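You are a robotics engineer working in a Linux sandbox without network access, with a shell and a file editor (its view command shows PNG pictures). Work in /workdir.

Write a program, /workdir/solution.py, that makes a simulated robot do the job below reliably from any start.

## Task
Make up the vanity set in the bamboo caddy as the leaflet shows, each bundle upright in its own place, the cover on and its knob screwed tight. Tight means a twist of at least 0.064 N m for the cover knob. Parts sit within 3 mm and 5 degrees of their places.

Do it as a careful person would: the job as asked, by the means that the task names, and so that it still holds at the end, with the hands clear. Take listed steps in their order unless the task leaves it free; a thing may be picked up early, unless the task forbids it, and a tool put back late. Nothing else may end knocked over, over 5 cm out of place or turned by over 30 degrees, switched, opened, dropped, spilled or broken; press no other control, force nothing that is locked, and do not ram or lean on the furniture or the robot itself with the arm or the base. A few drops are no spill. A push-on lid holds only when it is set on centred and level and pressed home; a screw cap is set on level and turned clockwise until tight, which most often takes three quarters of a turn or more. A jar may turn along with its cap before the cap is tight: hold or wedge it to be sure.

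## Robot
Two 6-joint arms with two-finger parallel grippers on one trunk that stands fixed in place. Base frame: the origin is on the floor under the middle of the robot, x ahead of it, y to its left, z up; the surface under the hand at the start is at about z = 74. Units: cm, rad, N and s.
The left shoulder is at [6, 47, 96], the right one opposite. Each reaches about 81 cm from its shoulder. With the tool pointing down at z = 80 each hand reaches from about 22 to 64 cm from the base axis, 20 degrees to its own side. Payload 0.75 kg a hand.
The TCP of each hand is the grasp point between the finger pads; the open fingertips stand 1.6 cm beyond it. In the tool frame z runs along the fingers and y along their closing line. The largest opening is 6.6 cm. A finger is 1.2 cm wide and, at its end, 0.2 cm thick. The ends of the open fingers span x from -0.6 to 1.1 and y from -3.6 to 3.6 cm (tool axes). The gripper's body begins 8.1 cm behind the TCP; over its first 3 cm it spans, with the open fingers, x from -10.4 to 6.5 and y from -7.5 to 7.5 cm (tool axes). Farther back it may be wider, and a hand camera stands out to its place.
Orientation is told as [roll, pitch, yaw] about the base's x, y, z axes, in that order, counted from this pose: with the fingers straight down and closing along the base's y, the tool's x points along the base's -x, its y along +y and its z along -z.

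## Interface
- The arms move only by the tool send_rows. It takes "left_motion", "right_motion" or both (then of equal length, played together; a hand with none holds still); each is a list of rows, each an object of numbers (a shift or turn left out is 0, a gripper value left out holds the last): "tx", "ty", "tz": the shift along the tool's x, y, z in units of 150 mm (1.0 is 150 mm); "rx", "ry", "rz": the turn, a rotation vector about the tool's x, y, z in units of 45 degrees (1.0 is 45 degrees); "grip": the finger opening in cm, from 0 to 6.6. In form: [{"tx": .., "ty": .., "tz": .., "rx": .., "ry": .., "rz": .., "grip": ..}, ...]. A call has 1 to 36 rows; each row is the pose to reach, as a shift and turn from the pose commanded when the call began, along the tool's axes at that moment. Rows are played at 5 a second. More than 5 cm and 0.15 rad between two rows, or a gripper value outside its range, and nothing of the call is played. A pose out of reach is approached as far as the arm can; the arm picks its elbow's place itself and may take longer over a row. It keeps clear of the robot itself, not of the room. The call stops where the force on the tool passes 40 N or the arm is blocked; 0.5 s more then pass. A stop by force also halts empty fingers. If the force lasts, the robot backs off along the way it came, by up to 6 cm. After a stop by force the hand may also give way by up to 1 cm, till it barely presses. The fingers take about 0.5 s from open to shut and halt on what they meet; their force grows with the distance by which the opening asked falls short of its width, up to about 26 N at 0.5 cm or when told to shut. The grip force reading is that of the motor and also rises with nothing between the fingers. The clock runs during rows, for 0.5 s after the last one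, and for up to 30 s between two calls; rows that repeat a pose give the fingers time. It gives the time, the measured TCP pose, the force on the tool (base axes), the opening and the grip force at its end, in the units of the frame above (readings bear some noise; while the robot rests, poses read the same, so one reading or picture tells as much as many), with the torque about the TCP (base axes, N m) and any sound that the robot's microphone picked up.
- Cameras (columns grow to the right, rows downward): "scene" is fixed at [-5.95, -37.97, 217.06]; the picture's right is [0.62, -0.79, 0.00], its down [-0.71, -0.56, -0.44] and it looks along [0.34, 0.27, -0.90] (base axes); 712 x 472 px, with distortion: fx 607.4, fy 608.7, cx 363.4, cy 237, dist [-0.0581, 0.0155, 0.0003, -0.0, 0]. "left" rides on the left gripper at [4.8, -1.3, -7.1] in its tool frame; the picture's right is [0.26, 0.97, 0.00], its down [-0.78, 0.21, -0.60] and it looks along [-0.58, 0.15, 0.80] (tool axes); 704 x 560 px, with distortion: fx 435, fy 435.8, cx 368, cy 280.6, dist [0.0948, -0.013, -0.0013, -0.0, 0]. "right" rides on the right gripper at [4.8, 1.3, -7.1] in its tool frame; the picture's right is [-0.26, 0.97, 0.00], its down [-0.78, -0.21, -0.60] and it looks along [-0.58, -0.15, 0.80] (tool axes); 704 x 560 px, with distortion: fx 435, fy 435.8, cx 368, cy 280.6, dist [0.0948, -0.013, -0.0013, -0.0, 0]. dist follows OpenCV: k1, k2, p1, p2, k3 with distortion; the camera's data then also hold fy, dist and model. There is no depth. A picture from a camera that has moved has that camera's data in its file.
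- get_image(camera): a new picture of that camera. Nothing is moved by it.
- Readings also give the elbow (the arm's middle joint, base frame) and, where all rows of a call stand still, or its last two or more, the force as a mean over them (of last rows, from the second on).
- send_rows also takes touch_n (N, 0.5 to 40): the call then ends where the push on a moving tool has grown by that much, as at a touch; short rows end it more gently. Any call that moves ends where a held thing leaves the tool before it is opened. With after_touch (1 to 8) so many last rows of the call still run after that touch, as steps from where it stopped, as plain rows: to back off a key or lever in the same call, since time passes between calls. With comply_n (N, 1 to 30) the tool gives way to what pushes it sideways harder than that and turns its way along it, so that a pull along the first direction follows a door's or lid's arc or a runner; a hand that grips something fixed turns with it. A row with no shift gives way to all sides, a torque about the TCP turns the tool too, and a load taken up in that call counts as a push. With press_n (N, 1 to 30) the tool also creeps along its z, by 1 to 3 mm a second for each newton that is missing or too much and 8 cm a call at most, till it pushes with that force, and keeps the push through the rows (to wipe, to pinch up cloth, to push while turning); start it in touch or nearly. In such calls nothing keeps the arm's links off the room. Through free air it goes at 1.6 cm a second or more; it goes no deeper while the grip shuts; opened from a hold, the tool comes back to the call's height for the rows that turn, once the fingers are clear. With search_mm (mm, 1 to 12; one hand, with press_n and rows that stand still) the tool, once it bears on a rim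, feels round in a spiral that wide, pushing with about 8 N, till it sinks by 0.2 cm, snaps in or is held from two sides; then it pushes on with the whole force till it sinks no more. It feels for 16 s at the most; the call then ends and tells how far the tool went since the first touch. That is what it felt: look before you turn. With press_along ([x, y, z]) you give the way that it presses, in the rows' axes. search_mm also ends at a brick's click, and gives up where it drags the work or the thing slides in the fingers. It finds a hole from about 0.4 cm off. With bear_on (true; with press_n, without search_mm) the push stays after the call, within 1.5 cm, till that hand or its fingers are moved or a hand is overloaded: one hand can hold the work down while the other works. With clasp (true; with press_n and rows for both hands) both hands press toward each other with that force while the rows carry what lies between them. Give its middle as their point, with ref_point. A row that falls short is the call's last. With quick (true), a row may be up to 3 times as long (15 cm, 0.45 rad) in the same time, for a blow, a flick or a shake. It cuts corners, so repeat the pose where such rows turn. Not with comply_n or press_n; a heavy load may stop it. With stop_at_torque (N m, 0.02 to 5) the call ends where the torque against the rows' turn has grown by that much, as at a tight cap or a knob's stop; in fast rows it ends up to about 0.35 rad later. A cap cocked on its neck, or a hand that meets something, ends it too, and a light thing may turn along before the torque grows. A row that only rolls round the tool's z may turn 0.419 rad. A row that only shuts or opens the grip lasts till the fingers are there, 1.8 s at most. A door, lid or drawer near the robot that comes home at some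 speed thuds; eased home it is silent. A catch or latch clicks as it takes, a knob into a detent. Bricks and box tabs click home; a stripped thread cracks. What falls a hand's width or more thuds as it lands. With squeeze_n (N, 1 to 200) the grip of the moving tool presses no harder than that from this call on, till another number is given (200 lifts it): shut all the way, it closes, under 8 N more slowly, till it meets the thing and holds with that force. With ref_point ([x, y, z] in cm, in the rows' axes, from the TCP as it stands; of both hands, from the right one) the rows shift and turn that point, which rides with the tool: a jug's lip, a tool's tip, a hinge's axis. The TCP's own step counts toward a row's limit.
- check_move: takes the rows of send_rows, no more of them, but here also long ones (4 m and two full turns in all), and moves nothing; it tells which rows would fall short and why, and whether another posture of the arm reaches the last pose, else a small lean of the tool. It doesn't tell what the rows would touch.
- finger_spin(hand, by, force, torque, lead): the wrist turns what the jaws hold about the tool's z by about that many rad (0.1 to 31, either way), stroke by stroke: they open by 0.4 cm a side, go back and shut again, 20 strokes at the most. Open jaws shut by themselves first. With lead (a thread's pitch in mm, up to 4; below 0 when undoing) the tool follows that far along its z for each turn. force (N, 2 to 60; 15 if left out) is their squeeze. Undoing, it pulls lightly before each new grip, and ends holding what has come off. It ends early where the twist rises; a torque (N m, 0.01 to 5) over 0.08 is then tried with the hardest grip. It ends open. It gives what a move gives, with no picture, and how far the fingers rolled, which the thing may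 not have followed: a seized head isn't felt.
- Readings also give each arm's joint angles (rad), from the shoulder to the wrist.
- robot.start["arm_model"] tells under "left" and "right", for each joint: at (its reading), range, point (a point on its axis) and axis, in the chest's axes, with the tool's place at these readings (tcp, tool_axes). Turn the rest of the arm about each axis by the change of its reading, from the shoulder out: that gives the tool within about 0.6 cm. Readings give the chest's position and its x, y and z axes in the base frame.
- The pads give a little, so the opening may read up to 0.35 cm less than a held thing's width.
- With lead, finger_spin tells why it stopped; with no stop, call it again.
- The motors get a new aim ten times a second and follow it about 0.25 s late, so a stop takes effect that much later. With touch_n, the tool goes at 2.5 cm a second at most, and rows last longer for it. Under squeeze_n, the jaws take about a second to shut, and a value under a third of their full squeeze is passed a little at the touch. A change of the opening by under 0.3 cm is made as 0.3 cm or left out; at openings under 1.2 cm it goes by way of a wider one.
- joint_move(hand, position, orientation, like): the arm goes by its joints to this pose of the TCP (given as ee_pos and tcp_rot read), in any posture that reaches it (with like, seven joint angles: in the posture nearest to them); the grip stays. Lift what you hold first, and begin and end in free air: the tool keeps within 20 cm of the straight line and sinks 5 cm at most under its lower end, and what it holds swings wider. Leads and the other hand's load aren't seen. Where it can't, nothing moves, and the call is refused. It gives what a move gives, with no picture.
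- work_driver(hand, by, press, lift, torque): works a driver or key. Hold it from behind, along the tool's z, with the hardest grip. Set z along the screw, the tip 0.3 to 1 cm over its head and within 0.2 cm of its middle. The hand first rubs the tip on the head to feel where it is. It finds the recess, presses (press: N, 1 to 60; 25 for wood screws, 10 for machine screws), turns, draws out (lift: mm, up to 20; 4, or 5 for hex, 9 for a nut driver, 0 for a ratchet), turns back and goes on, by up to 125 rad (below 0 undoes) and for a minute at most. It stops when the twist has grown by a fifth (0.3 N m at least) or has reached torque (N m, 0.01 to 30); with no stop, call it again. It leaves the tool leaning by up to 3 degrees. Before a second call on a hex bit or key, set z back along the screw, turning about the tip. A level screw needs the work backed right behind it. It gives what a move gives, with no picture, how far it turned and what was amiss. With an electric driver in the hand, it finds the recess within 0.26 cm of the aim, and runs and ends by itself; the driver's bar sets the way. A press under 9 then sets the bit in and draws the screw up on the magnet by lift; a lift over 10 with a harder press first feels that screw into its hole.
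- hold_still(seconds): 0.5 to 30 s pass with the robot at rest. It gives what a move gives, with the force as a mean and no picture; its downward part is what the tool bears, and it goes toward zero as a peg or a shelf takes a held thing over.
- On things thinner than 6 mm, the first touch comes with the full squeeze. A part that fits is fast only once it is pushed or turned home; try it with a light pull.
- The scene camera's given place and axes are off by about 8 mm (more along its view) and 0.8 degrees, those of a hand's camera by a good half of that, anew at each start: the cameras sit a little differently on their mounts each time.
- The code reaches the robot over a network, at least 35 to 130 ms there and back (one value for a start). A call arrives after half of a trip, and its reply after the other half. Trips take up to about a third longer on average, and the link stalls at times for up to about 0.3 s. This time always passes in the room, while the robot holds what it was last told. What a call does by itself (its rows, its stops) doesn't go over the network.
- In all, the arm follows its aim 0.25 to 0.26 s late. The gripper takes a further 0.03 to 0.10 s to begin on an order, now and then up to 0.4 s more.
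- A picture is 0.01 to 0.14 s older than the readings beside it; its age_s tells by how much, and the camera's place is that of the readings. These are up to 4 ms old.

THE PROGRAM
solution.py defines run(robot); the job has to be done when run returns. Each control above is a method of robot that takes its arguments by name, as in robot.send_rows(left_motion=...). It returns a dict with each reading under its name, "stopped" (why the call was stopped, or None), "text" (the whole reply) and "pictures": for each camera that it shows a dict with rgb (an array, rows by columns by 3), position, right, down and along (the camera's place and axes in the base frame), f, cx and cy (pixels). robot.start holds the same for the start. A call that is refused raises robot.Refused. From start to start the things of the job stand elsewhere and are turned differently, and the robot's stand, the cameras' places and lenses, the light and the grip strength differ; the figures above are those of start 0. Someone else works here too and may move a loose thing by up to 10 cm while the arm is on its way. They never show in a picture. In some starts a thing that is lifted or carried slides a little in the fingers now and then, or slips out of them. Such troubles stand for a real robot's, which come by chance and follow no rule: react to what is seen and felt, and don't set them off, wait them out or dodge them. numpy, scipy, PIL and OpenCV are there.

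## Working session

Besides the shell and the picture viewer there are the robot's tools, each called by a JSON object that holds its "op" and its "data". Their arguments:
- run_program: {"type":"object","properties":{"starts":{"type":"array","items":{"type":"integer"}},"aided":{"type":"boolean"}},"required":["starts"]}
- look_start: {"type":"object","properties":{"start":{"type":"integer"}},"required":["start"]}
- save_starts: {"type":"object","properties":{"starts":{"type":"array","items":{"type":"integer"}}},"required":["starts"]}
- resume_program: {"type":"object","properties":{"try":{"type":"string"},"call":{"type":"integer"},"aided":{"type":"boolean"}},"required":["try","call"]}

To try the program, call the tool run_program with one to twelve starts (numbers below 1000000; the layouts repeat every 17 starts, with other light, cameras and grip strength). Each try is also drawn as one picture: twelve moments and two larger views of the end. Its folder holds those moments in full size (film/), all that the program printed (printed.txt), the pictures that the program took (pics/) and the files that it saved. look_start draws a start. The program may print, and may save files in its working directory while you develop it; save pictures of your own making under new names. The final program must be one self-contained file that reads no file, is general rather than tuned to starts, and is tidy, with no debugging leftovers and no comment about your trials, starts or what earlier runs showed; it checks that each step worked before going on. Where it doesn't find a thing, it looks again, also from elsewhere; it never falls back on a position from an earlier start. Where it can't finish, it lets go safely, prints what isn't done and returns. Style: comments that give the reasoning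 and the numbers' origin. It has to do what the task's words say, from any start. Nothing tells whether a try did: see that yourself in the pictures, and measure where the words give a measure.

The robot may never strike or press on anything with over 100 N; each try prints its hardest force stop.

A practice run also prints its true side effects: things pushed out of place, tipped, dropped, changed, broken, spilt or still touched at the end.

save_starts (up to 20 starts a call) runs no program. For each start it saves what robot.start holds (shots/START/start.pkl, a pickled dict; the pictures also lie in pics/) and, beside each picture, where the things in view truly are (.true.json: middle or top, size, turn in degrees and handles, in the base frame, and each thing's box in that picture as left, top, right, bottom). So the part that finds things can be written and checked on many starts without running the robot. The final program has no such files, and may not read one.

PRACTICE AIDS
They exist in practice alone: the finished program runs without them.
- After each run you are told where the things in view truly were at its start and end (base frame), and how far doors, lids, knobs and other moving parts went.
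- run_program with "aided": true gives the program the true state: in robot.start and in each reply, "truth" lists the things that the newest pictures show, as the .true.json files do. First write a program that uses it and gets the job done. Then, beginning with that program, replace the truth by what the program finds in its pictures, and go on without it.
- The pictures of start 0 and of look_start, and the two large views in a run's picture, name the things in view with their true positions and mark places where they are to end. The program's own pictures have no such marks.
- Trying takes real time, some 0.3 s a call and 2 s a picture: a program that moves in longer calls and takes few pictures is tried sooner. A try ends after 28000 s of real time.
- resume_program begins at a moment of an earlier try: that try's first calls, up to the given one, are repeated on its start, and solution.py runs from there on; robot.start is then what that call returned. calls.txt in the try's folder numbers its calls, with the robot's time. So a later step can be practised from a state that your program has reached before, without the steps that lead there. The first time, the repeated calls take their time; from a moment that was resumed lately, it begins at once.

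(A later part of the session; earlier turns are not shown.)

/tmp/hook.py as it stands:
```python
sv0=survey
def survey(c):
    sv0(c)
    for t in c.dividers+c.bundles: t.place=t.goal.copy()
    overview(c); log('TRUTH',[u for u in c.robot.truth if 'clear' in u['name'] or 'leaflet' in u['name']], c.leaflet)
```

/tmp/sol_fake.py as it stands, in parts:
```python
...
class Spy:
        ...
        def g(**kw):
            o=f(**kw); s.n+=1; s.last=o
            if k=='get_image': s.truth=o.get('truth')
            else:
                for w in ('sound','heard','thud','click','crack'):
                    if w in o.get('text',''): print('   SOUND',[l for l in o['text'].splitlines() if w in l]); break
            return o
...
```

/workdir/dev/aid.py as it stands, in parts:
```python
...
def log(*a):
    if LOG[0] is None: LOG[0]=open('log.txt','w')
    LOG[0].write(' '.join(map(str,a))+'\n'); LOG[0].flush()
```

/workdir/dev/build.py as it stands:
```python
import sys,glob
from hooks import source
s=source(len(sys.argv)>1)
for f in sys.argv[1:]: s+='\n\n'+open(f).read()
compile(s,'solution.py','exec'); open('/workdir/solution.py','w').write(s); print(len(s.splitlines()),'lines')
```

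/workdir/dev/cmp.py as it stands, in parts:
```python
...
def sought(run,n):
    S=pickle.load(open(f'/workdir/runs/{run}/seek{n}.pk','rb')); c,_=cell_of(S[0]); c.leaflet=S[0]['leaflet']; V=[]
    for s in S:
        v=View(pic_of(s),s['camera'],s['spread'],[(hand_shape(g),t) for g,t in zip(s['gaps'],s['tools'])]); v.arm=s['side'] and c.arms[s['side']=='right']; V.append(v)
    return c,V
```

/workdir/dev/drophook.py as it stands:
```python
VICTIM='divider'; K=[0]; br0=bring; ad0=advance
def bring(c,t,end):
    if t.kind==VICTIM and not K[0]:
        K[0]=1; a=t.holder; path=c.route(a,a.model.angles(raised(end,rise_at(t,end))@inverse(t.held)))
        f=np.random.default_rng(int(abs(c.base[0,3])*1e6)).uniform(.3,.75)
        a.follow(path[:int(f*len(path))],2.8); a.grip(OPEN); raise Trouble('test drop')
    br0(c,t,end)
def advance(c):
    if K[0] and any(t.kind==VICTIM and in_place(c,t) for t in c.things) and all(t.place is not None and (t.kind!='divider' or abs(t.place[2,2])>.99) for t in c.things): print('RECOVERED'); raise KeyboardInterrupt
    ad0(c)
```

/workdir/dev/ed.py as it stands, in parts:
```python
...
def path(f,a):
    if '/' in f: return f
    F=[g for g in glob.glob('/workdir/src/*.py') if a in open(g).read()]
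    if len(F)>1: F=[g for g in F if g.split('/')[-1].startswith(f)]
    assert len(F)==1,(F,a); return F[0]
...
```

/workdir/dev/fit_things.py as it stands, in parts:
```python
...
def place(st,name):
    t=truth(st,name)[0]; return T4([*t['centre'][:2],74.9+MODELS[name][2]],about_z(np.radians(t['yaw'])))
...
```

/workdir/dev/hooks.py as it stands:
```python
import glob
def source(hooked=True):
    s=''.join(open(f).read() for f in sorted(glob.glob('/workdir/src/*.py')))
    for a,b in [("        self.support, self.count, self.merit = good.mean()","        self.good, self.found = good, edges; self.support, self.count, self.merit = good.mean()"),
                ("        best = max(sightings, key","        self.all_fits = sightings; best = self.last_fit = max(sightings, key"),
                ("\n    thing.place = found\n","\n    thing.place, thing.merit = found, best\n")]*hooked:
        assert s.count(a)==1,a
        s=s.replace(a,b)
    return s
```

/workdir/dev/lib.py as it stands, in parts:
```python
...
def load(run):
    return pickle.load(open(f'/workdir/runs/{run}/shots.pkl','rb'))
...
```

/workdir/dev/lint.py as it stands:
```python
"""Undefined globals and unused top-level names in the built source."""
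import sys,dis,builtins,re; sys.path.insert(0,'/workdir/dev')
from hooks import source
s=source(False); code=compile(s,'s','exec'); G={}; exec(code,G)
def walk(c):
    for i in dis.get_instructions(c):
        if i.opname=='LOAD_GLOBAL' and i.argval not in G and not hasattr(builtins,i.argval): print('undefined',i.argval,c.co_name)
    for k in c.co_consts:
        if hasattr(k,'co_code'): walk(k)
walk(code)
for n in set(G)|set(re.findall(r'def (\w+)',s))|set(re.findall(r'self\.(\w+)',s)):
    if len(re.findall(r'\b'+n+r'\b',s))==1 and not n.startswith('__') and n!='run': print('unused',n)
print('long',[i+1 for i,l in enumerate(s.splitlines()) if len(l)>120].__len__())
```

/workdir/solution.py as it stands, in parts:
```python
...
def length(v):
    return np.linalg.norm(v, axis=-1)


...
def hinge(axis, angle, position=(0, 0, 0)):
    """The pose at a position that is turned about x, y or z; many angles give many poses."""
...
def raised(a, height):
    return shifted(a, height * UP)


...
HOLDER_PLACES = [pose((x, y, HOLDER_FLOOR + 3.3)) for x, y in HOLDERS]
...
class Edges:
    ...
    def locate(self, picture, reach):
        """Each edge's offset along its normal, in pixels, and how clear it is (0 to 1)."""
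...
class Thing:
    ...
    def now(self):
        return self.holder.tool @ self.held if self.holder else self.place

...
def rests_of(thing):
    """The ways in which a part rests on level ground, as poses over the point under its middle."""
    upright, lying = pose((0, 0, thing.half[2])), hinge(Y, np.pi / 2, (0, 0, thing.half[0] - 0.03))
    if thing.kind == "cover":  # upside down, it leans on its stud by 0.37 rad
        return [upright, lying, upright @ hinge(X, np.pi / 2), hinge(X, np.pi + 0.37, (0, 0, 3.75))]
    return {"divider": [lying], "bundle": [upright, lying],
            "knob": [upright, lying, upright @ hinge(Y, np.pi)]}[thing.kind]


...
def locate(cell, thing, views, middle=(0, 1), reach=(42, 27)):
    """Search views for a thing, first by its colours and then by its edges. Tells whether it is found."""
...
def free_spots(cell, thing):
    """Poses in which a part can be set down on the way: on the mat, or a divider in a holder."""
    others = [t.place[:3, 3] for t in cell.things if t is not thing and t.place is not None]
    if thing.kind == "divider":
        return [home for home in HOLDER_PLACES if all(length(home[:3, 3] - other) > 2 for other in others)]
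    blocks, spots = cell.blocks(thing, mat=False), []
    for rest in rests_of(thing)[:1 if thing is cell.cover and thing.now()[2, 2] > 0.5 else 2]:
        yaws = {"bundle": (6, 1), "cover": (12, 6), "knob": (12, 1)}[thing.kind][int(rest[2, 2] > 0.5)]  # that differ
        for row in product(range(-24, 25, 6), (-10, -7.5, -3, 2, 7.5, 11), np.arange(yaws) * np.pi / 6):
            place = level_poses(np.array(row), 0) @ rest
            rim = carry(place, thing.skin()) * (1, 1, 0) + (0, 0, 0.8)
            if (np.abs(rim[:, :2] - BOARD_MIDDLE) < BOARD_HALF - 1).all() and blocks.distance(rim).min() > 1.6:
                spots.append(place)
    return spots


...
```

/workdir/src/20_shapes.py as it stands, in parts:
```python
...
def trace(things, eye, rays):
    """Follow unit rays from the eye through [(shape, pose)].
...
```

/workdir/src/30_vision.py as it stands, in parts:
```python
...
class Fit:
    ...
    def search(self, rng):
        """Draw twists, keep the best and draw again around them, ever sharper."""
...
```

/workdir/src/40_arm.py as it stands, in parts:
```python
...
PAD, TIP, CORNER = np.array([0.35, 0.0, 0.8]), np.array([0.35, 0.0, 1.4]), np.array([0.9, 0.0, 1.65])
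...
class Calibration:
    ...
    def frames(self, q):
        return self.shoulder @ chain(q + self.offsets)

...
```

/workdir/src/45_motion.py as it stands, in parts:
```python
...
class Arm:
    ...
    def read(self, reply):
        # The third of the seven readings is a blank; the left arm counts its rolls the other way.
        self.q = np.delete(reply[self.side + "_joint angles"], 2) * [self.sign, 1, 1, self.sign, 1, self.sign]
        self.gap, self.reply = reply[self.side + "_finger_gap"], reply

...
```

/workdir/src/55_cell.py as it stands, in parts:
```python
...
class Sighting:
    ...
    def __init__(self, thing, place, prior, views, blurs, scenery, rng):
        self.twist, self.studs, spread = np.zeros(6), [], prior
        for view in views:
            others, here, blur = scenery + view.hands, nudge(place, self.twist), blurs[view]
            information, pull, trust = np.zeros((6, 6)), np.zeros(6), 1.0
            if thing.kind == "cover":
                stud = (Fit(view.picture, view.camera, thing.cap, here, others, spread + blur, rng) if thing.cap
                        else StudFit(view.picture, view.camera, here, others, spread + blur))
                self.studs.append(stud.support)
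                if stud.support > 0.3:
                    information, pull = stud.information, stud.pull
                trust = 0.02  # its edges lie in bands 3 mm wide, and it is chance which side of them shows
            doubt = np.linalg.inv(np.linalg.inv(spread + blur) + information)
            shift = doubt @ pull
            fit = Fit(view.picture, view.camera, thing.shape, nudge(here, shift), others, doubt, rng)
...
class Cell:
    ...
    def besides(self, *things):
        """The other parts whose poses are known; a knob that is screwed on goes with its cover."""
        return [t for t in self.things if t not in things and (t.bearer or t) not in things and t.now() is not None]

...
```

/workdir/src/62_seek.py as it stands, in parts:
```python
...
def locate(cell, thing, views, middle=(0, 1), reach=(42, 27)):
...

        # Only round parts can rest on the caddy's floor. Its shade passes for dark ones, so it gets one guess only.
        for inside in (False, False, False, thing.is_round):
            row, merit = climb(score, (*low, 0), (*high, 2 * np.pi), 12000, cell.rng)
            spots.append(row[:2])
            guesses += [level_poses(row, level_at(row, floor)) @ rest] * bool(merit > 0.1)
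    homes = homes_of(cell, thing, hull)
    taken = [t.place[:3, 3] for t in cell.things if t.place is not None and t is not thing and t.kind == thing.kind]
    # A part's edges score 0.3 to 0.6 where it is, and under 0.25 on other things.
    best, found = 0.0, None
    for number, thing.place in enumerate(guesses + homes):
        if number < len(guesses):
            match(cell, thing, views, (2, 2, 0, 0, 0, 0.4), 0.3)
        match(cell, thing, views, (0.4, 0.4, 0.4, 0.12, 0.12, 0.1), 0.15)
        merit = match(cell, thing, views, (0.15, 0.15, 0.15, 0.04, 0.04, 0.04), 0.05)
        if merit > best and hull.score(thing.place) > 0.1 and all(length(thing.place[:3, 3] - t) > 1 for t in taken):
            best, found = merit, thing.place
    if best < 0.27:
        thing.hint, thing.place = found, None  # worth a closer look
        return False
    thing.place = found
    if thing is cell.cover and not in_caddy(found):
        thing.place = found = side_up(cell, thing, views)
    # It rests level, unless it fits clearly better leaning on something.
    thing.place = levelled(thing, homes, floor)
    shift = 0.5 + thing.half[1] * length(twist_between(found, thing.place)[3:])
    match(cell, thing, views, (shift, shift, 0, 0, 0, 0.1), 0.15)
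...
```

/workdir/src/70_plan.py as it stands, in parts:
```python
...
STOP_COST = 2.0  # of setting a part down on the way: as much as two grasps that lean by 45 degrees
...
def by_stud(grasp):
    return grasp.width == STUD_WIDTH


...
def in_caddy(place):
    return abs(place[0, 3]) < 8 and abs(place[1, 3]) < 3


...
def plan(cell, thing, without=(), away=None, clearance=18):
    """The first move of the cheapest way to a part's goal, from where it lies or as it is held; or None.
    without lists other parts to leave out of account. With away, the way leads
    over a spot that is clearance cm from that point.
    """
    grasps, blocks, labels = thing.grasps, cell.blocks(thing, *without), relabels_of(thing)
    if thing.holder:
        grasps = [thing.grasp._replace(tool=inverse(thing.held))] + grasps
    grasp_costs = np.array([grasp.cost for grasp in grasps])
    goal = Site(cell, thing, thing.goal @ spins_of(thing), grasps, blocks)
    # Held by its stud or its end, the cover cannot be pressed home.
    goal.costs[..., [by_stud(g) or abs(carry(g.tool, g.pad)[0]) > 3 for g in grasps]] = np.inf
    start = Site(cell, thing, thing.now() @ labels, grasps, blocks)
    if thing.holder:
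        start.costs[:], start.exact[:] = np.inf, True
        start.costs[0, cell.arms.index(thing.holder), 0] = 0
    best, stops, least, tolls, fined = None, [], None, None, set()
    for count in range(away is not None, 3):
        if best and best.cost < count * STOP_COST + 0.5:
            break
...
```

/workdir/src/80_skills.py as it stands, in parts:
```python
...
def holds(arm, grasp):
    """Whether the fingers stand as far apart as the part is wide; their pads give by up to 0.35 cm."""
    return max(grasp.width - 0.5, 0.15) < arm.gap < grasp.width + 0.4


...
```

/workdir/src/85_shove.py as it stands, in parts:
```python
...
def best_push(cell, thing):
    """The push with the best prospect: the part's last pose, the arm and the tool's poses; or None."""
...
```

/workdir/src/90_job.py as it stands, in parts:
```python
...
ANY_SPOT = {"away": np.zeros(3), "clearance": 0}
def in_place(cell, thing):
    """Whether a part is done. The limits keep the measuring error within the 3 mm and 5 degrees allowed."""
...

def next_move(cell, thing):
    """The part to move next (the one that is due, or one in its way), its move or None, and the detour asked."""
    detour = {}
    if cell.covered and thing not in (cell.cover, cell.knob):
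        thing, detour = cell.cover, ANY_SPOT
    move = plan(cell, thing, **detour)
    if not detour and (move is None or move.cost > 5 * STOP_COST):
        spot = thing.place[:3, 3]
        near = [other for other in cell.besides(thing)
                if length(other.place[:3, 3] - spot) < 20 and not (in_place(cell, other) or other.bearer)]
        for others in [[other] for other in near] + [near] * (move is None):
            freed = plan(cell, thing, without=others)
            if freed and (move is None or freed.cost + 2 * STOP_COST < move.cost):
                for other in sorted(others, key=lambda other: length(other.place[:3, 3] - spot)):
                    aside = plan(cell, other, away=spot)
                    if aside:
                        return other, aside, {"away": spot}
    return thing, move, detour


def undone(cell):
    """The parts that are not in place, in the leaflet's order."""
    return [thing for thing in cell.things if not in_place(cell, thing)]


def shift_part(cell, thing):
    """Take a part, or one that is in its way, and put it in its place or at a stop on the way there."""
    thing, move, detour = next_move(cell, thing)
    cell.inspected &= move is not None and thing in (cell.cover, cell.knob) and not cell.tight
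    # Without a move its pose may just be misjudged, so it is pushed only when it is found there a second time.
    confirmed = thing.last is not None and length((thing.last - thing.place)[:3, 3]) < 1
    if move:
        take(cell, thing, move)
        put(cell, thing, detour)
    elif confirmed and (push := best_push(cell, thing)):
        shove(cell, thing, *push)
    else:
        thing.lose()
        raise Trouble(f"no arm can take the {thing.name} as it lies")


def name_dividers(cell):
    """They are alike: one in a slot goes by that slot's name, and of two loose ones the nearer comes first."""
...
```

```bash
cd /workdir; cp dev/bak/solution_061.py solution.py; ls src | tr '\n' ' '; for s in 07 08 09 10 11 12; do echo "=== $s" $(ls runs/066_start1701$s | grep -c 'seek.*pk'); sed -n '/test drop/,$p' runs/066_start1701$s/log.txt | grep -v '^     #\|^==\|no arm can\|NONE\|^WALK\|not found' | cut -c1-135 | uniq | head -11; done
```

```text
10_geometry.py 20_shapes.py 25_things.py 30_vision.py 35_search.py 40_arm.py 45_motion.py 50_room.py 55_cell.py 60_survey.py 62_seek.py 70_plan.py 80_skills.py 85_shove.py 90_job.py === 07 7
!! test drop
  -> 0.52 [ 8.84 16.32 -0.09] tilt(-56.4,-9.7) yaw 10.7
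  -> 0.54 [ 8.52 16.31 -0.73] tilt(-57.1,-4.9) yaw 4.9
  -> None
  -> 0.53 [ 8.56 16.28 -0.73] tilt(56.9,6.4) yaw 6.4
  -> None
  -> 0.54 [ 8.49 16.26 -0.73] tilt(-57.0,-5.8) yaw 5.8
  -> None
  -> 0.53 [ 8.59 16.27 -0.73] tilt(-56.9,-6.5) yaw 6.5
  -> None
  -> 0.50 [ 8.49 16.29 -0.73] tilt(-57.0,-5.8) yaw 5.8
=== 08 16
!! test drop
  -> 0.49 LOST
  -> 0.29 [15.45  4.6   2.75] tilt(15.9,-5.0) yaw -2.8
  -> left divider right 1.4 w4.3 14u 30u goal
v003 #164 left  ok1 B0.9 T87/0.37 d0.59/3 [14.91  4.84  2.75] tilt(15.9,-4.2) yaw -0.3 | true [20.99  4.97  3.6 ] tilt 0 yaw 0
v004 #166 left  ok1 B0.8 T89/0.30 d0.33/0 [14.67  5.07  2.75] tilt(15.8,-4.0) yaw -0.3 | true [20.99  4.97  3.6 ] tilt 0 yaw 0
!! the fingers missed the left divider
  -> 0.31 [1.24 8.72 0.93] tilt(4.1,57.0) yaw 87.0
  -> 0.29 [4.76 8.51 0.28] tilt(-1.7,57.3) yaw -88.3
  -> 0.29 LOST
!! ABORT
=== 09 18
!! test drop
  -> 0.51 LOST
  -> 0.27 [-3.84 -0.11  0.77] tilt(57.3,-0.7) yaw -0.7
  -> 0.27 LOST
  -> 0.32 [-3.66  0.17  3.04] tilt(-14.4,-4.3) yaw -9.7
  -> left divider right 4.0 w4.3 25d 38d goal
v003 #303 left  ok1 B0.8 T67/0.33 d0.24/0 [-3.77 -0.04  3.04] tilt(-14.4,-4.4) yaw -9.8 | true [0.81 5.86 5.5 ] tilt 25 yaw -5
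v004 #305 left  ok1 B0.8 T71/0.34 d0.23/2 [-3.99 -0.04  3.07] tilt(-14.5,-5.0) yaw -8.2 | true [0.81 5.86 5.5 ] tilt 25 yaw -5
!! the fingers missed the left divider
  -> 0.54 [-1.92  5.61  0.17] tilt(57.3,-0.5) yaw -0.5
  -> 0.49 [-1.86  5.63  0.17] tilt(57.3,-0.4) yaw -0.4
=== 10 19
!! test drop
  -> 0.46 LOST
!! Not done: left divider, right divider, pink bundle, pad stack, black bundle, cover, knob.
!! []
!! calls 362 robot 871s real 1289s cpu 104 {'send_rows': 933, 'get_image': 157}
=== 11 8
!! test drop
  -> 0.48 [12.59  5.46  1.12] tilt(54.5,-1.7) yaw -0.7
  -> 0.49 [12.62  5.52  0.88] tilt(55.2,-0.5) yaw 0.6
  -> None
  -> 0.53 [12.62  5.52  0.99] tilt(55.3,-1.5) yaw -1.0
  -> None
  -> 0.48 [12.6   5.5   1.13] tilt(54.5,-1.1) yaw -1.1
  -> left divider right 9.8 w4.3 12d 60u stop [15.   5.   3.6] tilt(0.0,0.0) yaw 0.0
v003 #94 left  ok0 B0.9 T142/0.77 d0.07/0 [12.58  5.45  1.17] tilt(54.5,-1.4) yaw -1.4 | true [12.61  5.42  1.3 ] tilt 71 yaw 0
v004 #96 left  ok0 B0.8 T142/0.84 d0.06/1 [12.52  5.46  1.16] tilt(54.3,-1.5) yaw -1.4 | true [12.61  5.42  1.3 ] tilt 71 yaw 0
!! the left divider cannot be set down as it is held
=== 12 3
!! test drop
  -> 0.45 LOST
  -> 0.59 [-3.99  9.8   0.17] tilt(-27.4,50.3) yaw -61.5
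  -> left divider right 10.1 w4.3 30d 60u stop [15.   5.   3.6] tilt(0.0,0.0) yaw 0.0
v003 #90 left  ok0 B0.7 T109/1.00 d0.05/0 [-3.96  9.85  0.18] tilt(27.2,-50.4) yaw -61.6 | true [-3.98  9.89  0.2 ] tilt 90 yaw 80
v004 #92 left  ok0 B0.8 T111/1.00 d0.04/0 [-3.99  9.87  0.17] tilt(27.2,-50.4) yaw -61.6 | true [-3.98  9.89  0.2 ] tilt 90 yaw 80
v005 #104 left  ok0 B0.8 T103/0.93 B0.8 T114/0.96 d0.41/1 [15.02  4.95  6.17] tilt(-0.6,0.8) yaw -0.6 | true [15.03  4.93  6.2 ] tilt 1
v006 #108 left  ok0 B0.8 T76/0.83 B0.8 T85/0.89 d0.04/1 [14.97  5.05  4.17] tilt(-1.1,0.3) yaw -0.2 | true [14.92  5.02  4.2 ] tilt 2 y
v007 #111 left  ok0 B0.8 T64/0.84 B0.8 T80/0.94 d0.00/0 [14.91  5.05  3.57] tilt(-0.2,-0.0) yaw 0.2 | true [14.91  5.12  3.6 ] tilt 1 y
v008 #115 left  ok0 B0.8 T78/0.91 B0.9 T103/0.93 d0.07/0 [14.95  5.09  3.56] tilt(0.0,-0.1) yaw -0.2 | true [15.01  5.13  3.6 ] tilt 0 
  -> left divider right 0.8 w4.3 20u 20u goal
```

```bash
cd /workdir; python3 - <<'E'
import glob,re,os
n=0
for d in sorted(glob.glob('runs/*')):
    if not os.path.exists(d+'/printed.txt'): continue
    P=open(d+'/printed.txt').read()
    if os.path.exists(d+'/log.txt'):
        L=open(d+'/log.txt').read().splitlines(); cur=''
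        n+=sum(l.startswith('== take') and 'divider' in l for l in L)
        for i,l in enumerate(L):
            if l.startswith('== '): cur=l
            if l.startswith('!!') and re.search('left the tool|slipped|slides in',l):
                prev=[x for x in L[max(0,i-4):i] if x.startswith('     #')][-1:]
                print(d[5:],cur[3:26],'|',l[3:22],'|',prev and re.sub(r'q2.*gap','',prev[0])[5:60])
    elif re.search('left the tool|slipped|slides in',P): print(d[5:],'UNTRACED',[l[:34] for l in P.splitlines() if re.search('left the tool|slipped|slides in',l)])
print('traced divider takes',n)
E
```

```text
013_start3 UNTRACED ['<run_path>.Trouble: the right arm ']
024_start4 insert_divider left div | the right arm was s | #78 r n10  3.09 [-0.27  2.14  7.51] tilt(-0.6,-11.7) ya
030_start46 set_down cover #279 t53 | stopped in row 13 ( | #280 r n20  0.00 [ 3.97 -3.65 13.92] tilt(2.7,-7.8) yaw
032_start46 set_down pad stack #255 | stopped in row 29 ( | #256 l n29  2.24 [-11.94  -9.98   6.29] tilt(-0.5,-0.1)
032_start53 best_stroke  #393 t664 | stopped in row 12 ( | #553 r n17  0.00 [-0.78  0.29 12.55] stopped in row 12 
043_start76 set_down cover #267 t51 | stopped in row 33 ( | #268 r n34  1.95 [ 5.7  -9.93  6.13] tilt(0.4,-0.5) yaw
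044_start101 set_down cover #365 t63 | stopped in row 8 (r | #366 r n12  0.00 [-4.26 11.52  5.77] tilt(0.3,-0.3) yaw
044_start82 set_down cover #163 t34 | stopped in row 13 ( | #164 l n52  1.07 [-2.42 12.03 13.91] tilt(-2.0,-12.1) y
045_start170003 UNTRACED ['stopped in row 9 (left hand): the ']
045_start170004 UNTRACED ['stopped in row 12 (right hand): th']
045_start170008 UNTRACED ['stopped in row 7 (right hand): the']
050_start170013 seat_cover cover #303 t | stopped in row 7 (r | #304 r n16  0.00 [ 7.57  9.72 11.49] tilt(1.6,-1.6) yaw
050_start170017 start_knob knob #408 t6 | stopped in row 8 (l | #409 l n34  0.12 [-13.47  -1.7   12.73] tilt(1.5,-8.0) 
051_start170029 insert_divider right di | stopped in row 5 (r | #96 r n15  0.00 [15.33  4.57  9.98] tilt(0.1,-2.1) yaw 
058_start170068 plan knob #398 t720 | stopped in row 9 (l | #399 l n34  0.79 [-12.95  -1.43  12.75] tilt(2.9,-7.9) 
059_start170073 take cover #247 t435 | the cover slides in | #261 l n3  6.60 [-3.3  14.69  5.35] 
059_start170074 set_down cover #302 t58 | stopped in row 6 (l | #303 l n6  0.00 [-17.93   7.53   3.78] tilt(-0.2,-0.4) 
062_start170099 UNTRACED ['stopped in row 8 (left hand): the ', 'stopped in row 19 (left hand): the']
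062_start170100 UNTRACED ['stopped in row 11 (left hand): the']
065_start170100 put cover #279 t1626 | stopped in row 26 ( | #281 r n56  0.00 [ 12.22 -10.04   5.85] tilt(0.0,-0.1) 
traced divider takes 200
```

```bash
cd /workdir; export OMP_NUM_THREADS=1 OPENBLAS_NUM_THREADS=1
python3 - <<'E'
import sys; sys.path.insert(0,'dev'); from ed import *
sub('62','''    return {"divider": [lying], "bundle": [upright, lying],
''','''    return {"divider": [lying, hinge(X, np.pi / 2, (0, 0, thing.half[1])), upright], "bundle": [upright, lying],
''')
sub('70','''    if thing.kind == "divider":
        return [home for home in HOLDER_PLACES if all(length(home[:3, 3] - other) > 2 for other in others)]
    blocks, spots = cell.blocks(thing, mat=False), []
    for rest in rests_of(thing)[:1 if thing is cell.cover and thing.now()[2, 2] > 0.5 else 2]:
        yaws = {"bundle": (6, 1), "cover": (12, 6), "knob": (12, 1)}[thing.kind][int(rest[2, 2] > 0.5)]  # that differ
''','''    blocks, rests, spots = cell.blocks(thing, mat=False), rests_of(thing)[:2], []
    if thing.kind == "divider":
        spots = [home for home in HOLDER_PLACES if all(length(home[:3, 3] - other) > 2 for other in others)]
        # Only a fallen one is laid flat, a little over the mat to leave room for the fingertips.
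        rests = [raised(rests[0], 0.3)] if abs(thing.now()[2, 2]) < 0.8 else []
    elif thing is cell.cover and thing.now()[2, 2] > 0.5:
        rests = rests[:1]
    for rest in rests:
        yaws = {"cover": (12, 6), "knob": (12, 1)}.get(thing.kind, (6, 1))[int(rest[2, 2] > 0.5)]  # that differ
''')
E
sed -n '/^def climb/,/^def /p;/^class Hull/,$p' src/*.py | sed -n 1,75p | grep -v '^$' | head -58
cat > dev/t20.py <<'E'
import sys,time,os; sys.path.insert(0,'/workdir/dev')
from cmp import *
for run in sys.argv[1:]:
    N=sorted(int(os.path.basename(f)[4:-3]) for f in glob.glob(f'/workdir/runs/{run}/seek*.pk'))
    for n in N[1:4]:
        c,V=sought(run,n); t=[t for t in c.things if t.place is None]
        if not t: continue
        t=t[0]; r=locate(c,t,V,*([(8,5),(16,16)] if len(V)<8 else []))
        print(run,n,len(V),r and (t.place[:3,3],t.place[2,:3],round(t.merit,2)),flush=True)
E
python3 dev/t20.py 066_start1701{08,09,10,12}
```

```text
def climb(score, low, high, count, rng, later=400):
    """The best of many random rows of numbers, bettered by drawing again around the leaders."""
    low, high = np.array(low, float), np.array(high, float)
    tries, width = rng.uniform(low, high, (count, len(low))), (high - low) / count ** (1 / np.count_nonzero(high - low))
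    for _ in range(7):
        scores = np.concatenate([score(part) for part in np.array_split(tries, len(tries) // 2000 + 1)])
        elite = tries[np.argsort(-scores)[:later // 12]]
        tries = np.vstack([elite, rng.choice(elite, later) + width * rng.normal(size=(later, len(low)))])
        width = width * 0.6
    return elite[0], scores.max()
def level_poses(rows, height):
class Hull:
    """For each cell of the space over the table, the share of views that show a thing's colours there."""
    CELL = 0.6
    def __init__(self, thing, cues, low, high):
        self.low = np.array(low, float)
        grid = np.stack(np.meshgrid(*(np.arange(a, b, self.CELL, dtype=np.float32) for a, b in zip(low, high)),
                                    indexing="ij"), -1)
        votes, voters = np.sum([c.at(grid.reshape(-1, 3)) for c in cues], 0)
        self.share = np.pad((votes / (voters + 0.7)).reshape(grid.shape[:3]), 1, "edge")
        self.share[:, :, [0, -1]] = 0
        skin = np.random.default_rng(0).permutation(thing.skin())
        # In some lights only the top of the clear cover shows.
        skins = [skin[:48]] + [skin[skin[:, 2] > 2]] * (thing.kind == "cover")
        self.skins = [(s * (1 - 0.45 / np.maximum(thing.half, 0.6)), s * (1 + 0.9 / thing.half)) for s in skins]
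    def at(self, points):
        """The mean share at some points."""
        index = np.clip(np.rint((points - self.low) / self.CELL + 1).astype(int), 0, np.array(self.share.shape) - 1)
        return self.share[tuple(np.moveaxis(index, -1, 0))].mean(-1)
    def score(self, places):
        """How much more the thing's colours show just inside it than just outside."""
        return np.max([self.at(carry(places, inner)) - self.at(carry(places, outer)) for inner, outer in self.skins], 0)
# ---------------------------------------------------------------------------
# An arm: where its hand truly is, and how to get it somewhere.
# ---------------------------------------------------------------------------
# Each joint's axis and its place on the link before, as arm_model tells them.
LINKS = ((Z, (0, 0, 0)), (Y, (0, 0, 0)), (Y, (5.955, 0, 30)),
         (Z, (0, 0, 30)), (Y, (0, 0, 0)), (Z, (0, 0, 19.97)))
HAND_LENGTH = 19.97
# The joints' ranges, less the errors of their readings. The elbow stays 0.3 rad
# short of straight and the wrist 0.3 rad from its singular pose.
LOWEST = np.array([-2.8, -1.6, 0.5, -2.8, 0.3, -2.9])
HIGHEST = np.array([2.8, 1.19, 2.9, 2.8, 2.12, 2.9])
FINGERS_DOWN = np.diag([-1.0, 1.0, -1.0])
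OPEN = 6.6
# The fingers' inner faces fall back from their tips, so they bear on their last centimetres.
PAD, TIP, CORNER = np.array([0.35, 0.0, 0.8]), np.array([0.35, 0.0, 1.4]), np.array([0.9, 0.0, 1.65])
def chain(q):
    """The frames behind the six joints, from the shoulder; the last is the tool."""
    frames = [np.eye(4)]
    for joint, (axis, place) in enumerate(LINKS):
        frames.append(frames[-1] @ hinge(axis, q[..., joint], place))
    return np.stack(frames[1:], -3)
def angles_for(tool):
    """The joint angles, elbow up, for a tool pose in the shoulder's frame."""
    x, y, z = np.moveaxis(tool[..., :3, 3] - HAND_LENGTH * tool[..., :3, 2], -1, 0)
    upper, crook = np.hypot(5.955, 30), np.arctan2(5.955, 30)
    bend = np.arccos(np.clip((x * x + y * y + z * z - upper ** 2 - 30 ** 2) / (60 * upper), -1, 1))
066_start170108 55 5 (array([2.88, 8.3 , 2.15]), array([-0.,  1.,  0.]), np.float64(0.52))
066_start170108 89 15 (array([2.88, 8.49, 2.15]), array([-0.,  1., -0.]), np.float64(0.55))
066_start170108 98 5 (array([2.87, 8.53, 2.15]), array([-0.,  1.,  0.]), np.float64(0.48))
066_start170109 56 5 (array([0.89, 5.57, 4.35]), array([-0.13,  0.29,  0.95]), np.float64(0.36))
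066_start170109 88 15 (array([0.98, 5.41, 4.13]), array([ 0.13, -0.28,  0.95]), np.float64(0.29))
066_start170109 97 5 (array([0.1 , 6.54, 4.75]), array([ 0.08, -0.29,  0.95]), np.float64(0.39))
066_start170110 62 5 (array([7.67, 9.54, 2.15]), array([-0.,  1.,  0.]), np.float64(0.5))
066_start170110 94 15 (array([7.71, 9.57, 2.15]), array([-0.,  1., -0.]), np.float64(0.54))
066_start170110 103 5 (array([7.74, 9.55, 2.15]), array([ 0.,  1., -0.]), np.float64(0.54))
066_start170112 56 5 (array([15.17,  4.94,  3.14]), array([-0.14, -0.07,  0.99]), np.float64(0.29))
```

```bash
cd /workdir; export OMP_NUM_THREADS=1 OPENBLAS_NUM_THREADS=1; python3 - <<'E'
import glob,re,numpy as np
M=[]
for f in glob.glob('runs/0[456]*/log.txt'):
    L=open(f).read()
    if L.startswith('== advance  #0'): M+=[float(m) for m in re.findall(r'== locate \w+ divider #\d+ t\d+\n  -> ([\d.]+) \[',L)[:2]]
print(len(M),np.sort(M)[:14],np.median(M))
E
cat > dev/t21.py <<'E'
import sys,time,os; sys.path.insert(0,'/workdir/dev')
from cmp import *
for s,P in ((108,(2.88,8.49,2.15)),(110,(7.7,9.55,2.15)),(111,None),(109,0)):
    class R: start=pickle.load(open(f'/workdir/shots/{s%17}/start.pkl','rb'))
    run=f'066_start170{s}'; N=sorted(int(os.path.basename(f)[2:-3]) for f in glob.glob(f'/workdir/runs/{run}/at*.ck'))
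    c=load(R,f'{run}/at{N[2 if P is None else 0]}'); name_dividers(c); t=c.dividers[0]; t0=time.time()
    if P: t.place=hinge(X,np.pi/2,P)
    if P==0: t.place=hinge(Y,np.pi/2,(-1.9,5.6,.17))
    for a in c.arms: a.q=a.park
    for k in range(4):
        u,m,_=next_move(c,t); print(s,t.place[:3,3],u.name,m and (round(m.cost,1),m.end[:3,3]),'%.0fs'%(time.time()-t0),flush=True)
        if m: break
        p=best_push(c,t)
        if not p: break
        t.place=p[0]
E
python3 dev/t21.py; python3 dev/drops.py d 10 12 2 22 26 30 4 11 15
```

```text
156 [0.39 0.4  0.41 0.42 0.42 0.43 0.43 0.43 0.43 0.43 0.43 0.44 0.44 0.44] 0.5
108 [2.88 8.49 2.15] left divider None 1s
108 [1.5  8.97 2.15] left divider None 20s
108 [0.81 7.68 2.15] left divider None 36s
110 [7.7  9.55 2.15] left divider None 1s
110 [ 3.2  11.14  2.15] left divider None 25s
110 [2.37 9.94 2.15] left divider None 62s
110 [-5.88  6.55  2.15] left divider None 97s
111 [21.01  4.98  3.6 ] left divider None 1s
109 [-1.9   5.6   0.17] left divider None 3s
ok 2 seed 10 [11.  3.] 0s
NONE 1 seed 12 [9. 7.] 10s
ok 2 seed 2 [9. 5.] 0s
ok 2 seed 22 [4. 6.] 0s
ok 2 seed 26 [10.  6.] 0s
ok 0 seed 30 [8. 8.] 11s
ok 2 seed 4 [17. -0.] 0s
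ok 0 seed 11 [12. -2.] 13s
ok 2 seed 15 [19. -0.] 0s
```

```bash
cd /workdir; export OMP_NUM_THREADS=1 OPENBLAS_NUM_THREADS=1; grep -n 'Thing(.*divider\|DIVIDER' src/*.py | cut -c1-170; python3 - <<'E'
import sys; sys.path.insert(0,'dev'); from ed import *
sub('62',"    # A part's edges score 0.3 to 0.6 where it is, and under 0.25 on other things.\n","")
sub('62',"    if best < 0.27:\n","""    # A part's edges score 0.3 to 0.6 where it is, and under 0.25 on other things; a divider's up to 0.32 on bamboo.
    if best < (0.34 if thing.kind == "divider" else 0.27):
""")
sub('70','''    if thing.kind == "cover":
        # Its walls''','''    if thing.kind == "divider":
        # On its long edge it can only be taken by its faces, and so be stood in a holder.
        frames.append(hinge(Z, np.pi / 2, (0, 0.8, 0)))
        holds.append((top - 1.4, PAD, [30, 45, 60], 0.4, 2.2, 3 * STOP_COST))
    if thing.kind == "cover":
        # Its walls''')
sub('70','''    # Held by its stud or its end, the cover cannot be pressed home.
    goal.costs[..., [by_stud(g) or abs''','''    # Held by something thin or, the cover, by its end, a part cannot be pressed home.
    goal.costs[..., [g.width < 1 or abs''')
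sub('80','max(grasp.width - 0.5, 0.15)','max(grasp.width - 0.5, grasp.width / 4)')
s=open('src/90_job.py').read()
a=s.index('def next_move'); b=s.index('def undone')
s=s[:a]+'''def found_twice(thing):
    """Whether a second search has confirmed a part's place. Till then, the lack of a grasp may be a misjudgement."""
    return thing.last is not None and length((thing.last - thing.place)[:3, 3]) < 1


def in_the_way(cell, thing, move):
    """The loose parts that make a part's move impossible or much dearer, or leave no room to push it."""
    def apart(other):
        return length((other.place - thing.place)[:3, 3])

    near = sorted((other for other in cell.besides(thing)
                   if apart(other) < 20 and not (in_place(cell, other) or other.bearer)), key=apart)
    for others in [[other] for other in near] + [near] * (move is None):
        freed = plan(cell, thing, without=others)
        if freed and (move is None or freed.cost + 2 * STOP_COST < move.cost):
            yield from others
    if move is None and found_twice(thing):
        yield from (other for other in near if apart(other) < 13)


def next_move(cell, thing):
    """The part to move next (the one that is due, or one in its way), its move or None, and the detour asked."""
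    if cell.covered and thing not in (cell.cover, cell.knob):
        return cell.cover, plan(cell, cell.cover, **ANY_SPOT), ANY_SPOT
    move, detour = plan(cell, thing), {"away": thing.place[:3, 3]}
    if move is None or move.cost > 5 * STOP_COST:
        for other in in_the_way(cell, thing, move):
            if aside := plan(cell, other, **detour):
                return other, aside, detour
    return thing, move, {}


'''+s[b:]
open('src/90_job.py','w').write(s)
sub('90','''    # Without a move its pose may just be misjudged, so it is pushed only when it is found there a second time.
    confirmed = thing.last is not None and length((thing.last - thing.place)[:3, 3]) < 1
''','')
sub('90','elif confirmed and','elif found_twice(thing) and')
s=open('dev/t21.py').read()
s=s.replace("    for a in c.arms: a.q","    if P is None: t.place=t.last=hinge(Y,1.24,(12.6,5.45,1.2)); c.dividers[1].place=HOLDER_PLACES[1]\n    for a in c.arms: a.q").replace("        u,m,_=","        t.last=t.place; u,m,_=").replace("        if m: break","        if m and u is t: break\n        if m: u.place=m.end; continue")
open('dev/t21.py','w').write(s)
E
python3 dev/lint.py; python3 dev/t21.py; ls runs/066_start170110 | grep '^at' | tr '\n' ' '
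```

```text
src/55_cell.py:108:        self.dividers = [Thing(name, "divider", divider, (0.2, 2.15, 3.3), x, CADDY_FLOOR)
long 0
108 [2.88 8.49 2.15] left divider (np.float64(13.5), array([15. ,  5. ,  3.6])) 1s
110 [7.7  9.55 2.15] left divider None 1s
110 [10.7   9.55  2.15] left divider (np.float64(14.2), array([15. ,  5. ,  3.6])) 25s
111 [12.6   5.45  1.2 ] left divider (np.float64(5.8), array([-2.5,  0. ,  3.9])) 0s
109 [-1.9   5.6   0.17] cover (np.float64(7.0), array([-18. ,  -3. ,   2.9])) 4s
109 [-1.9   5.6   0.17] left divider None 7s
at103.ck at154.ck at205.ck at258.ck at309.ck at34.ck at52.ck 
```

```bash
cd /workdir; export OMP_NUM_THREADS=1 OPENBLAS_NUM_THREADS=1; python3 - <<'E'
import sys; sys.path.insert(0,'dev'); from ed import *
sub('90','elif found_twice(thing) and (push','elif found_twice(thing) and not in_caddy(thing.place) and (push')
E
cat > dev/rs.sh <<'E'
#!/bin/bash
# rs.sh RUN N KIND : build a traced resume that ends once the dropped part is in place
cd /workdir; sed "1s/RESUME=None/RESUME='$1\/at$2'/;1s/SCREW=True/SCREW=False/;1s/MAXREC=12/MAXREC=5/" dev/trace.py > /tmp/trace.py
sed "1s/VICTIM='divider'; K=\[0\]/VICTIM='$3'; K=[1]/" dev/drophook.py > /tmp/hook.py; python3 dev/build.py dev/aid.py /tmp/hook.py /tmp/trace.py
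E
cat > dev/sl.sh <<'E'
#!/bin/bash
# sl.sh RUN [N]: short log from the drop on
f=/workdir/runs/$1/log.txt; (grep -q 'test drop' $f && sed -n '/test drop/,$p' $f || cat $f) | grep -v '^     #\|^==\|^WALK\| pink \| pad s\| black \|^!! \[\|^!! calls' | sed 's/B[01]\.[0-9] //g;s/  */ /g' | cut -c1-140 | uniq | head -${2:-30}
E
chmod +x dev/rs.sh dev/sl.sh; dev/rs.sh 066_start170110 52 divider
```

```text
2778 lines
```

{"op": "resume_program", "data": {"try": "066_start170110", "call": 52, "aided": true}}

```text
start 170110: the program ran to its end; ended at 668 s after 194 calls; force stops 0; side effects: none; picture: runs/067_start170110/film.png
truly, at the start (base frame, cm): divider middle [52.2, -3.2, 78.5], turned -84.0 degrees; divider middle [52.8, -9.2, 78.5], turned -84.0 degrees; pink swab bundle middle [24.5, 19.5, 75.8], turned -86.0 degrees; blue banded pad stack middle [53.3, 45.7, 75.9], turned -172.0 degrees; black swab bundle middle [37.2, 6.6, 78.6], turned 40.0 degrees; clear cover middle [60.4, -15.2, 78.1], turned 180.0 degrees; cover knob middle [46.9, -6.5, 76.2], turned -137.0 degrees; bamboo caddy middle [45.7, 11.2, 76.9], turned -84.0 degrees; vanity set kitting board middle [46.7, 11.3, 75.2], turned -84.0 degrees; vanity set leaflet middle [79.2, 22.8, 87.3], turned -74.0 degrees
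truly, at the end (base frame, cm): divider middle [45.4, 13.7, 78.8], turned -85.0 degrees; divider middle [52.8, -9.2, 78.5], turned -84.0 degrees; pink swab bundle middle [24.5, 19.5, 75.8], turned -86.0 degrees; blue banded pad stack middle [53.3, 45.7, 75.9], turned -172.0 degrees; black swab bundle middle [37.2, 6.6, 78.6], turned 40.0 degrees; clear cover middle [60.4, -15.2, 78.1], turned 180.0 degrees; cover knob middle [37.1, -1.8, 76.2], turned -19.0 degrees; bamboo caddy middle [45.6, 11.2, 76.9], turned -84.0 degrees; vanity set kitting board middle [46.7, 11.3, 75.2], turned -84.0 degrees; vanity set leaflet middle [79.2, 22.8, 87.3], turned -74.0 degrees
no arm can take the left divider as it lies
no arm can take the left divider as it lies
no arm can take the left divider as it lies
RECOVERED
ABORT
[]
calls 245 robot 668s real 826s cpu 129 {'send_rows': 636, 'get_image': 62}
```

```bash
cd /workdir; dev/sl.sh 067_start170110; ls runs/066_start170111 | grep '^at' | tr '\n' ' '
```

```text
 -> 0.56 [7.71 9.58 2.15] tilt(-1.8,-57.3) yaw -50.3
 -> left divider NONE
!! no arm can take the left divider as it lies
 -> 0.60 [7.69 9.59 2.15] tilt(1.6,57.3) yaw -63.0
 -> left divider NONE
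 -> PUSH [8.81 8.05 2.15] tilt(-35.6,44.9) yaw -23.0 left [3.95 9.47 1.08] [7.36 7.37 1.08]
 -> 0.55 [7.68 9.58 2.15] tilt(1.7,57.3) yaw -46.5
 -> left divider NONE
!! no arm can take the left divider as it lies
 -> 0.48 [7.66 9.54 2.15] tilt(-1.9,-57.3) yaw -44.8
 -> left divider NONE
 -> PUSH [9.03 9.02 2.15] tilt(37.5,-43.4) yaw -2.1 left [5.39 7.3 1.08] [9.39 7.17 1.08]
 -> 0.56 [11.14 9.43 0.17] tilt(-0.6,57.3) yaw -89.4
 -> left divider NONE
!! no arm can take the left divider as it lies
 -> 0.57 [11.19 9.38 0.17] tilt(0.6,-57.3) yaw -89.4
 -> knob right 2.4 w2.75 10u 10u stop [ 12. -10. 1.3] tilt(0.0,0.0) yaw 15.0
v001 #131 knob ok0 T146/0.72 d0.02/0 [17.72 -0.6 1.29] tilt(-0.0,0.0) yaw 75.4 | true [17.73 -0.66 1.3 ] tilt 0 yaw -53
v002 #133 knob ok0 T149/0.64 d0.01/0 [17.71 -0.6 1.28] tilt(-0.0,0.0) yaw 75.5 | true [17.73 -0.66 1.3 ] tilt 0 yaw -53
v003 #147 knob ok0 T109/0.86 T150/0.55 d0.13/1 [ 12.01 -10.2 4.02] tilt(0.6,0.7) yaw 15.8 | true [ 12. -10.21 4. ] tilt 0 yaw 66
v004 #151 knob ok0 T77/0.79 T149/0.54 d0.03/0 [12.08 -9.95 1.29] tilt(-0.4,-0.0) yaw 15.4 | true [12.03 -9.91 1.3 ] tilt 1 yaw 65
v005 #155 knob ok0 T102/0.87 T142/0.77 d0.06/1 [12.07 -9.89 1.33] tilt(0.2,-0.1) yaw 15.7 | true [12.03 -9.91 1.3 ] tilt 0 yaw 65
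 -> left divider NONE
 -> PUSH [ 7.05 10.04 0.17] tilt(55.8,12.8) yaw 13.0 left [15.31 11.73 1.14] [ 5.32 11.63 1.14]
 -> 0.59 [3.98 8.48 0.17] tilt(-12.2,56.0) yaw -77.7
 -> left divider left 11.6 w4.3 15d 15d stop [-6. 11. 0.47] tilt(57.3,-0.0) yaw 0.0
v006 #175 left ok0 T146/1.00 d0.01/1 [3.98 8.48 0.18] tilt(12.6,-55.9) yaw -77.3 | true [4. 8.43 0.2 ] tilt 90 yaw 211
v007 #177 left ok0 T149/0.95 d0.01/0 [3.99 8.49 0.18] tilt(12.5,-55.9) yaw -77.4 | true [4. 8.43 0.2 ] tilt 90 yaw 211
v008 #188 left ok2 T127/0.98 T68/0.49 d0.14/1 [-5.98 11.07 3.22] tilt(57.3,-0.2) yaw -0.2 | true [-6.08 11. 3.3 ] tilt 89 yaw 21
v009 #196 left ok2 T127/0.97 T77/0.32 d0.04/0 [-6. 10.88 1.1 ] tilt(-57.3,0.0) yaw -0.0 | true [-6.1 10.8 1.3] tilt 91 yaw 187
at106.ck at116.ck at126.ck at136.ck at35.ck at51.ck at61.ck at71.ck at81.ck at91.ck 
```

```bash
cd /workdir; ls; ls src dev dev/bak; wc -l src/*; cat dev/build.py; cat dev/rs.sh; cat dev/sl.sh
```

```text
dev
pics
runs
shots
solution.py
src
start0
dev:
aid.py
armdata.pkl
b.py
bak
base0.py
board.pkl
build.py
cmp.py
cov.py
crops.py
drophook.py
drops.py
e1.py
e10.py
e11.py
e2.py
e3.py
e4.py
e5.py
e6.py
e7.py
e8.py
e9.py
ed.py
f2.sh
fake.py
fin.py
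fingers.pkl
fingers2.pkl
fit_arm.py
fit_board.py
fit_fingers.py
fit_things.py
force.py
force2.py
geo0.py
hooks.py
k8.py
kin0.py
lagfit.py
lg.sh
lib.py
lift.py
lint.py
models.py
mont.py
plan_test.py
pp.py
pull.py
redo.py
reg_cover.py
reg_cover2.py
rel.py
rp.py
rs.sh
sh.py
show_board.py
sl.sh
slide.py
slot.py
slot2.py
sup.py
t10.py
t11.py
t12.py
t13.py
t14.py
t15.py
t16.py
t17.py
t18.py
t19.py
t20.py
t21.py
t8.py
t9.py
tight.py
tl.sh
trace.py
walk.py
wat.py

dev/bak:
pre_final
solution_053.py
solution_061.py
src_040241.tgz
src_040332.tgz
v045
v050
v051
v053
v059
v060

src:
10_geometry.py
20_shapes.py
25_things.py
30_vision.py
35_search.py
40_arm.py
45_motion.py
50_room.py
55_cell.py
60_survey.py
62_seek.py
70_plan.py
80_skills.py
85_shove.py
90_job.py
   127 src/10_geometry.py
   125 src/20_shapes.py
   128 src/25_things.py
   272 src/30_vision.py
   173 src/35_search.py
   167 src/40_arm.py
   154 src/45_motion.py
    95 src/50_room.py
   243 src/55_cell.py
    96 src/60_survey.py
   188 src/62_seek.py
   225 src/70_plan.py
   398 src/80_skills.py
    97 src/85_shove.py
   148 src/90_job.py
  2636 total
import sys,glob
from hooks import source
s=source(len(sys.argv)>1)
for f in sys.argv[1:]: s+='\n\n'+open(f).read()
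compile(s,'solution.py','exec'); open('/workdir/solution.py','w').write(s); print(len(s.splitlines()),'lines')
#!/bin/bash
# rs.sh RUN N KIND : build a traced resume that ends once the dropped part is in place
cd /workdir; sed "1s/RESUME=None/RESUME='$1\/at$2'/;1s/SCREW=True/SCREW=False/;1s/MAXREC=12/MAXREC=5/" dev/trace.py > /tmp/trace.py
sed "1s/VICTIM='divider'; K=\[0\]/VICTIM='$3'; K=[1]/" dev/drophook.py > /tmp/hook.py; python3 dev/build.py dev/aid.py /tmp/hook.py /tmp/trace.py
#!/bin/bash
# sl.sh RUN [N]: short log from the drop on
f=/workdir/runs/$1/log.txt; (grep -q 'test drop' $f && sed -n '/test drop/,$p' $f || cat $f) | grep -v '^     #\|^==\|^WALK\| pink \| pad s\| black \|^!! \[\|^!! calls' | sed 's/B[01]\.[0-9] //g;s/  */ /g' | cut -c1-140 | uniq | head -${2:-30}
```

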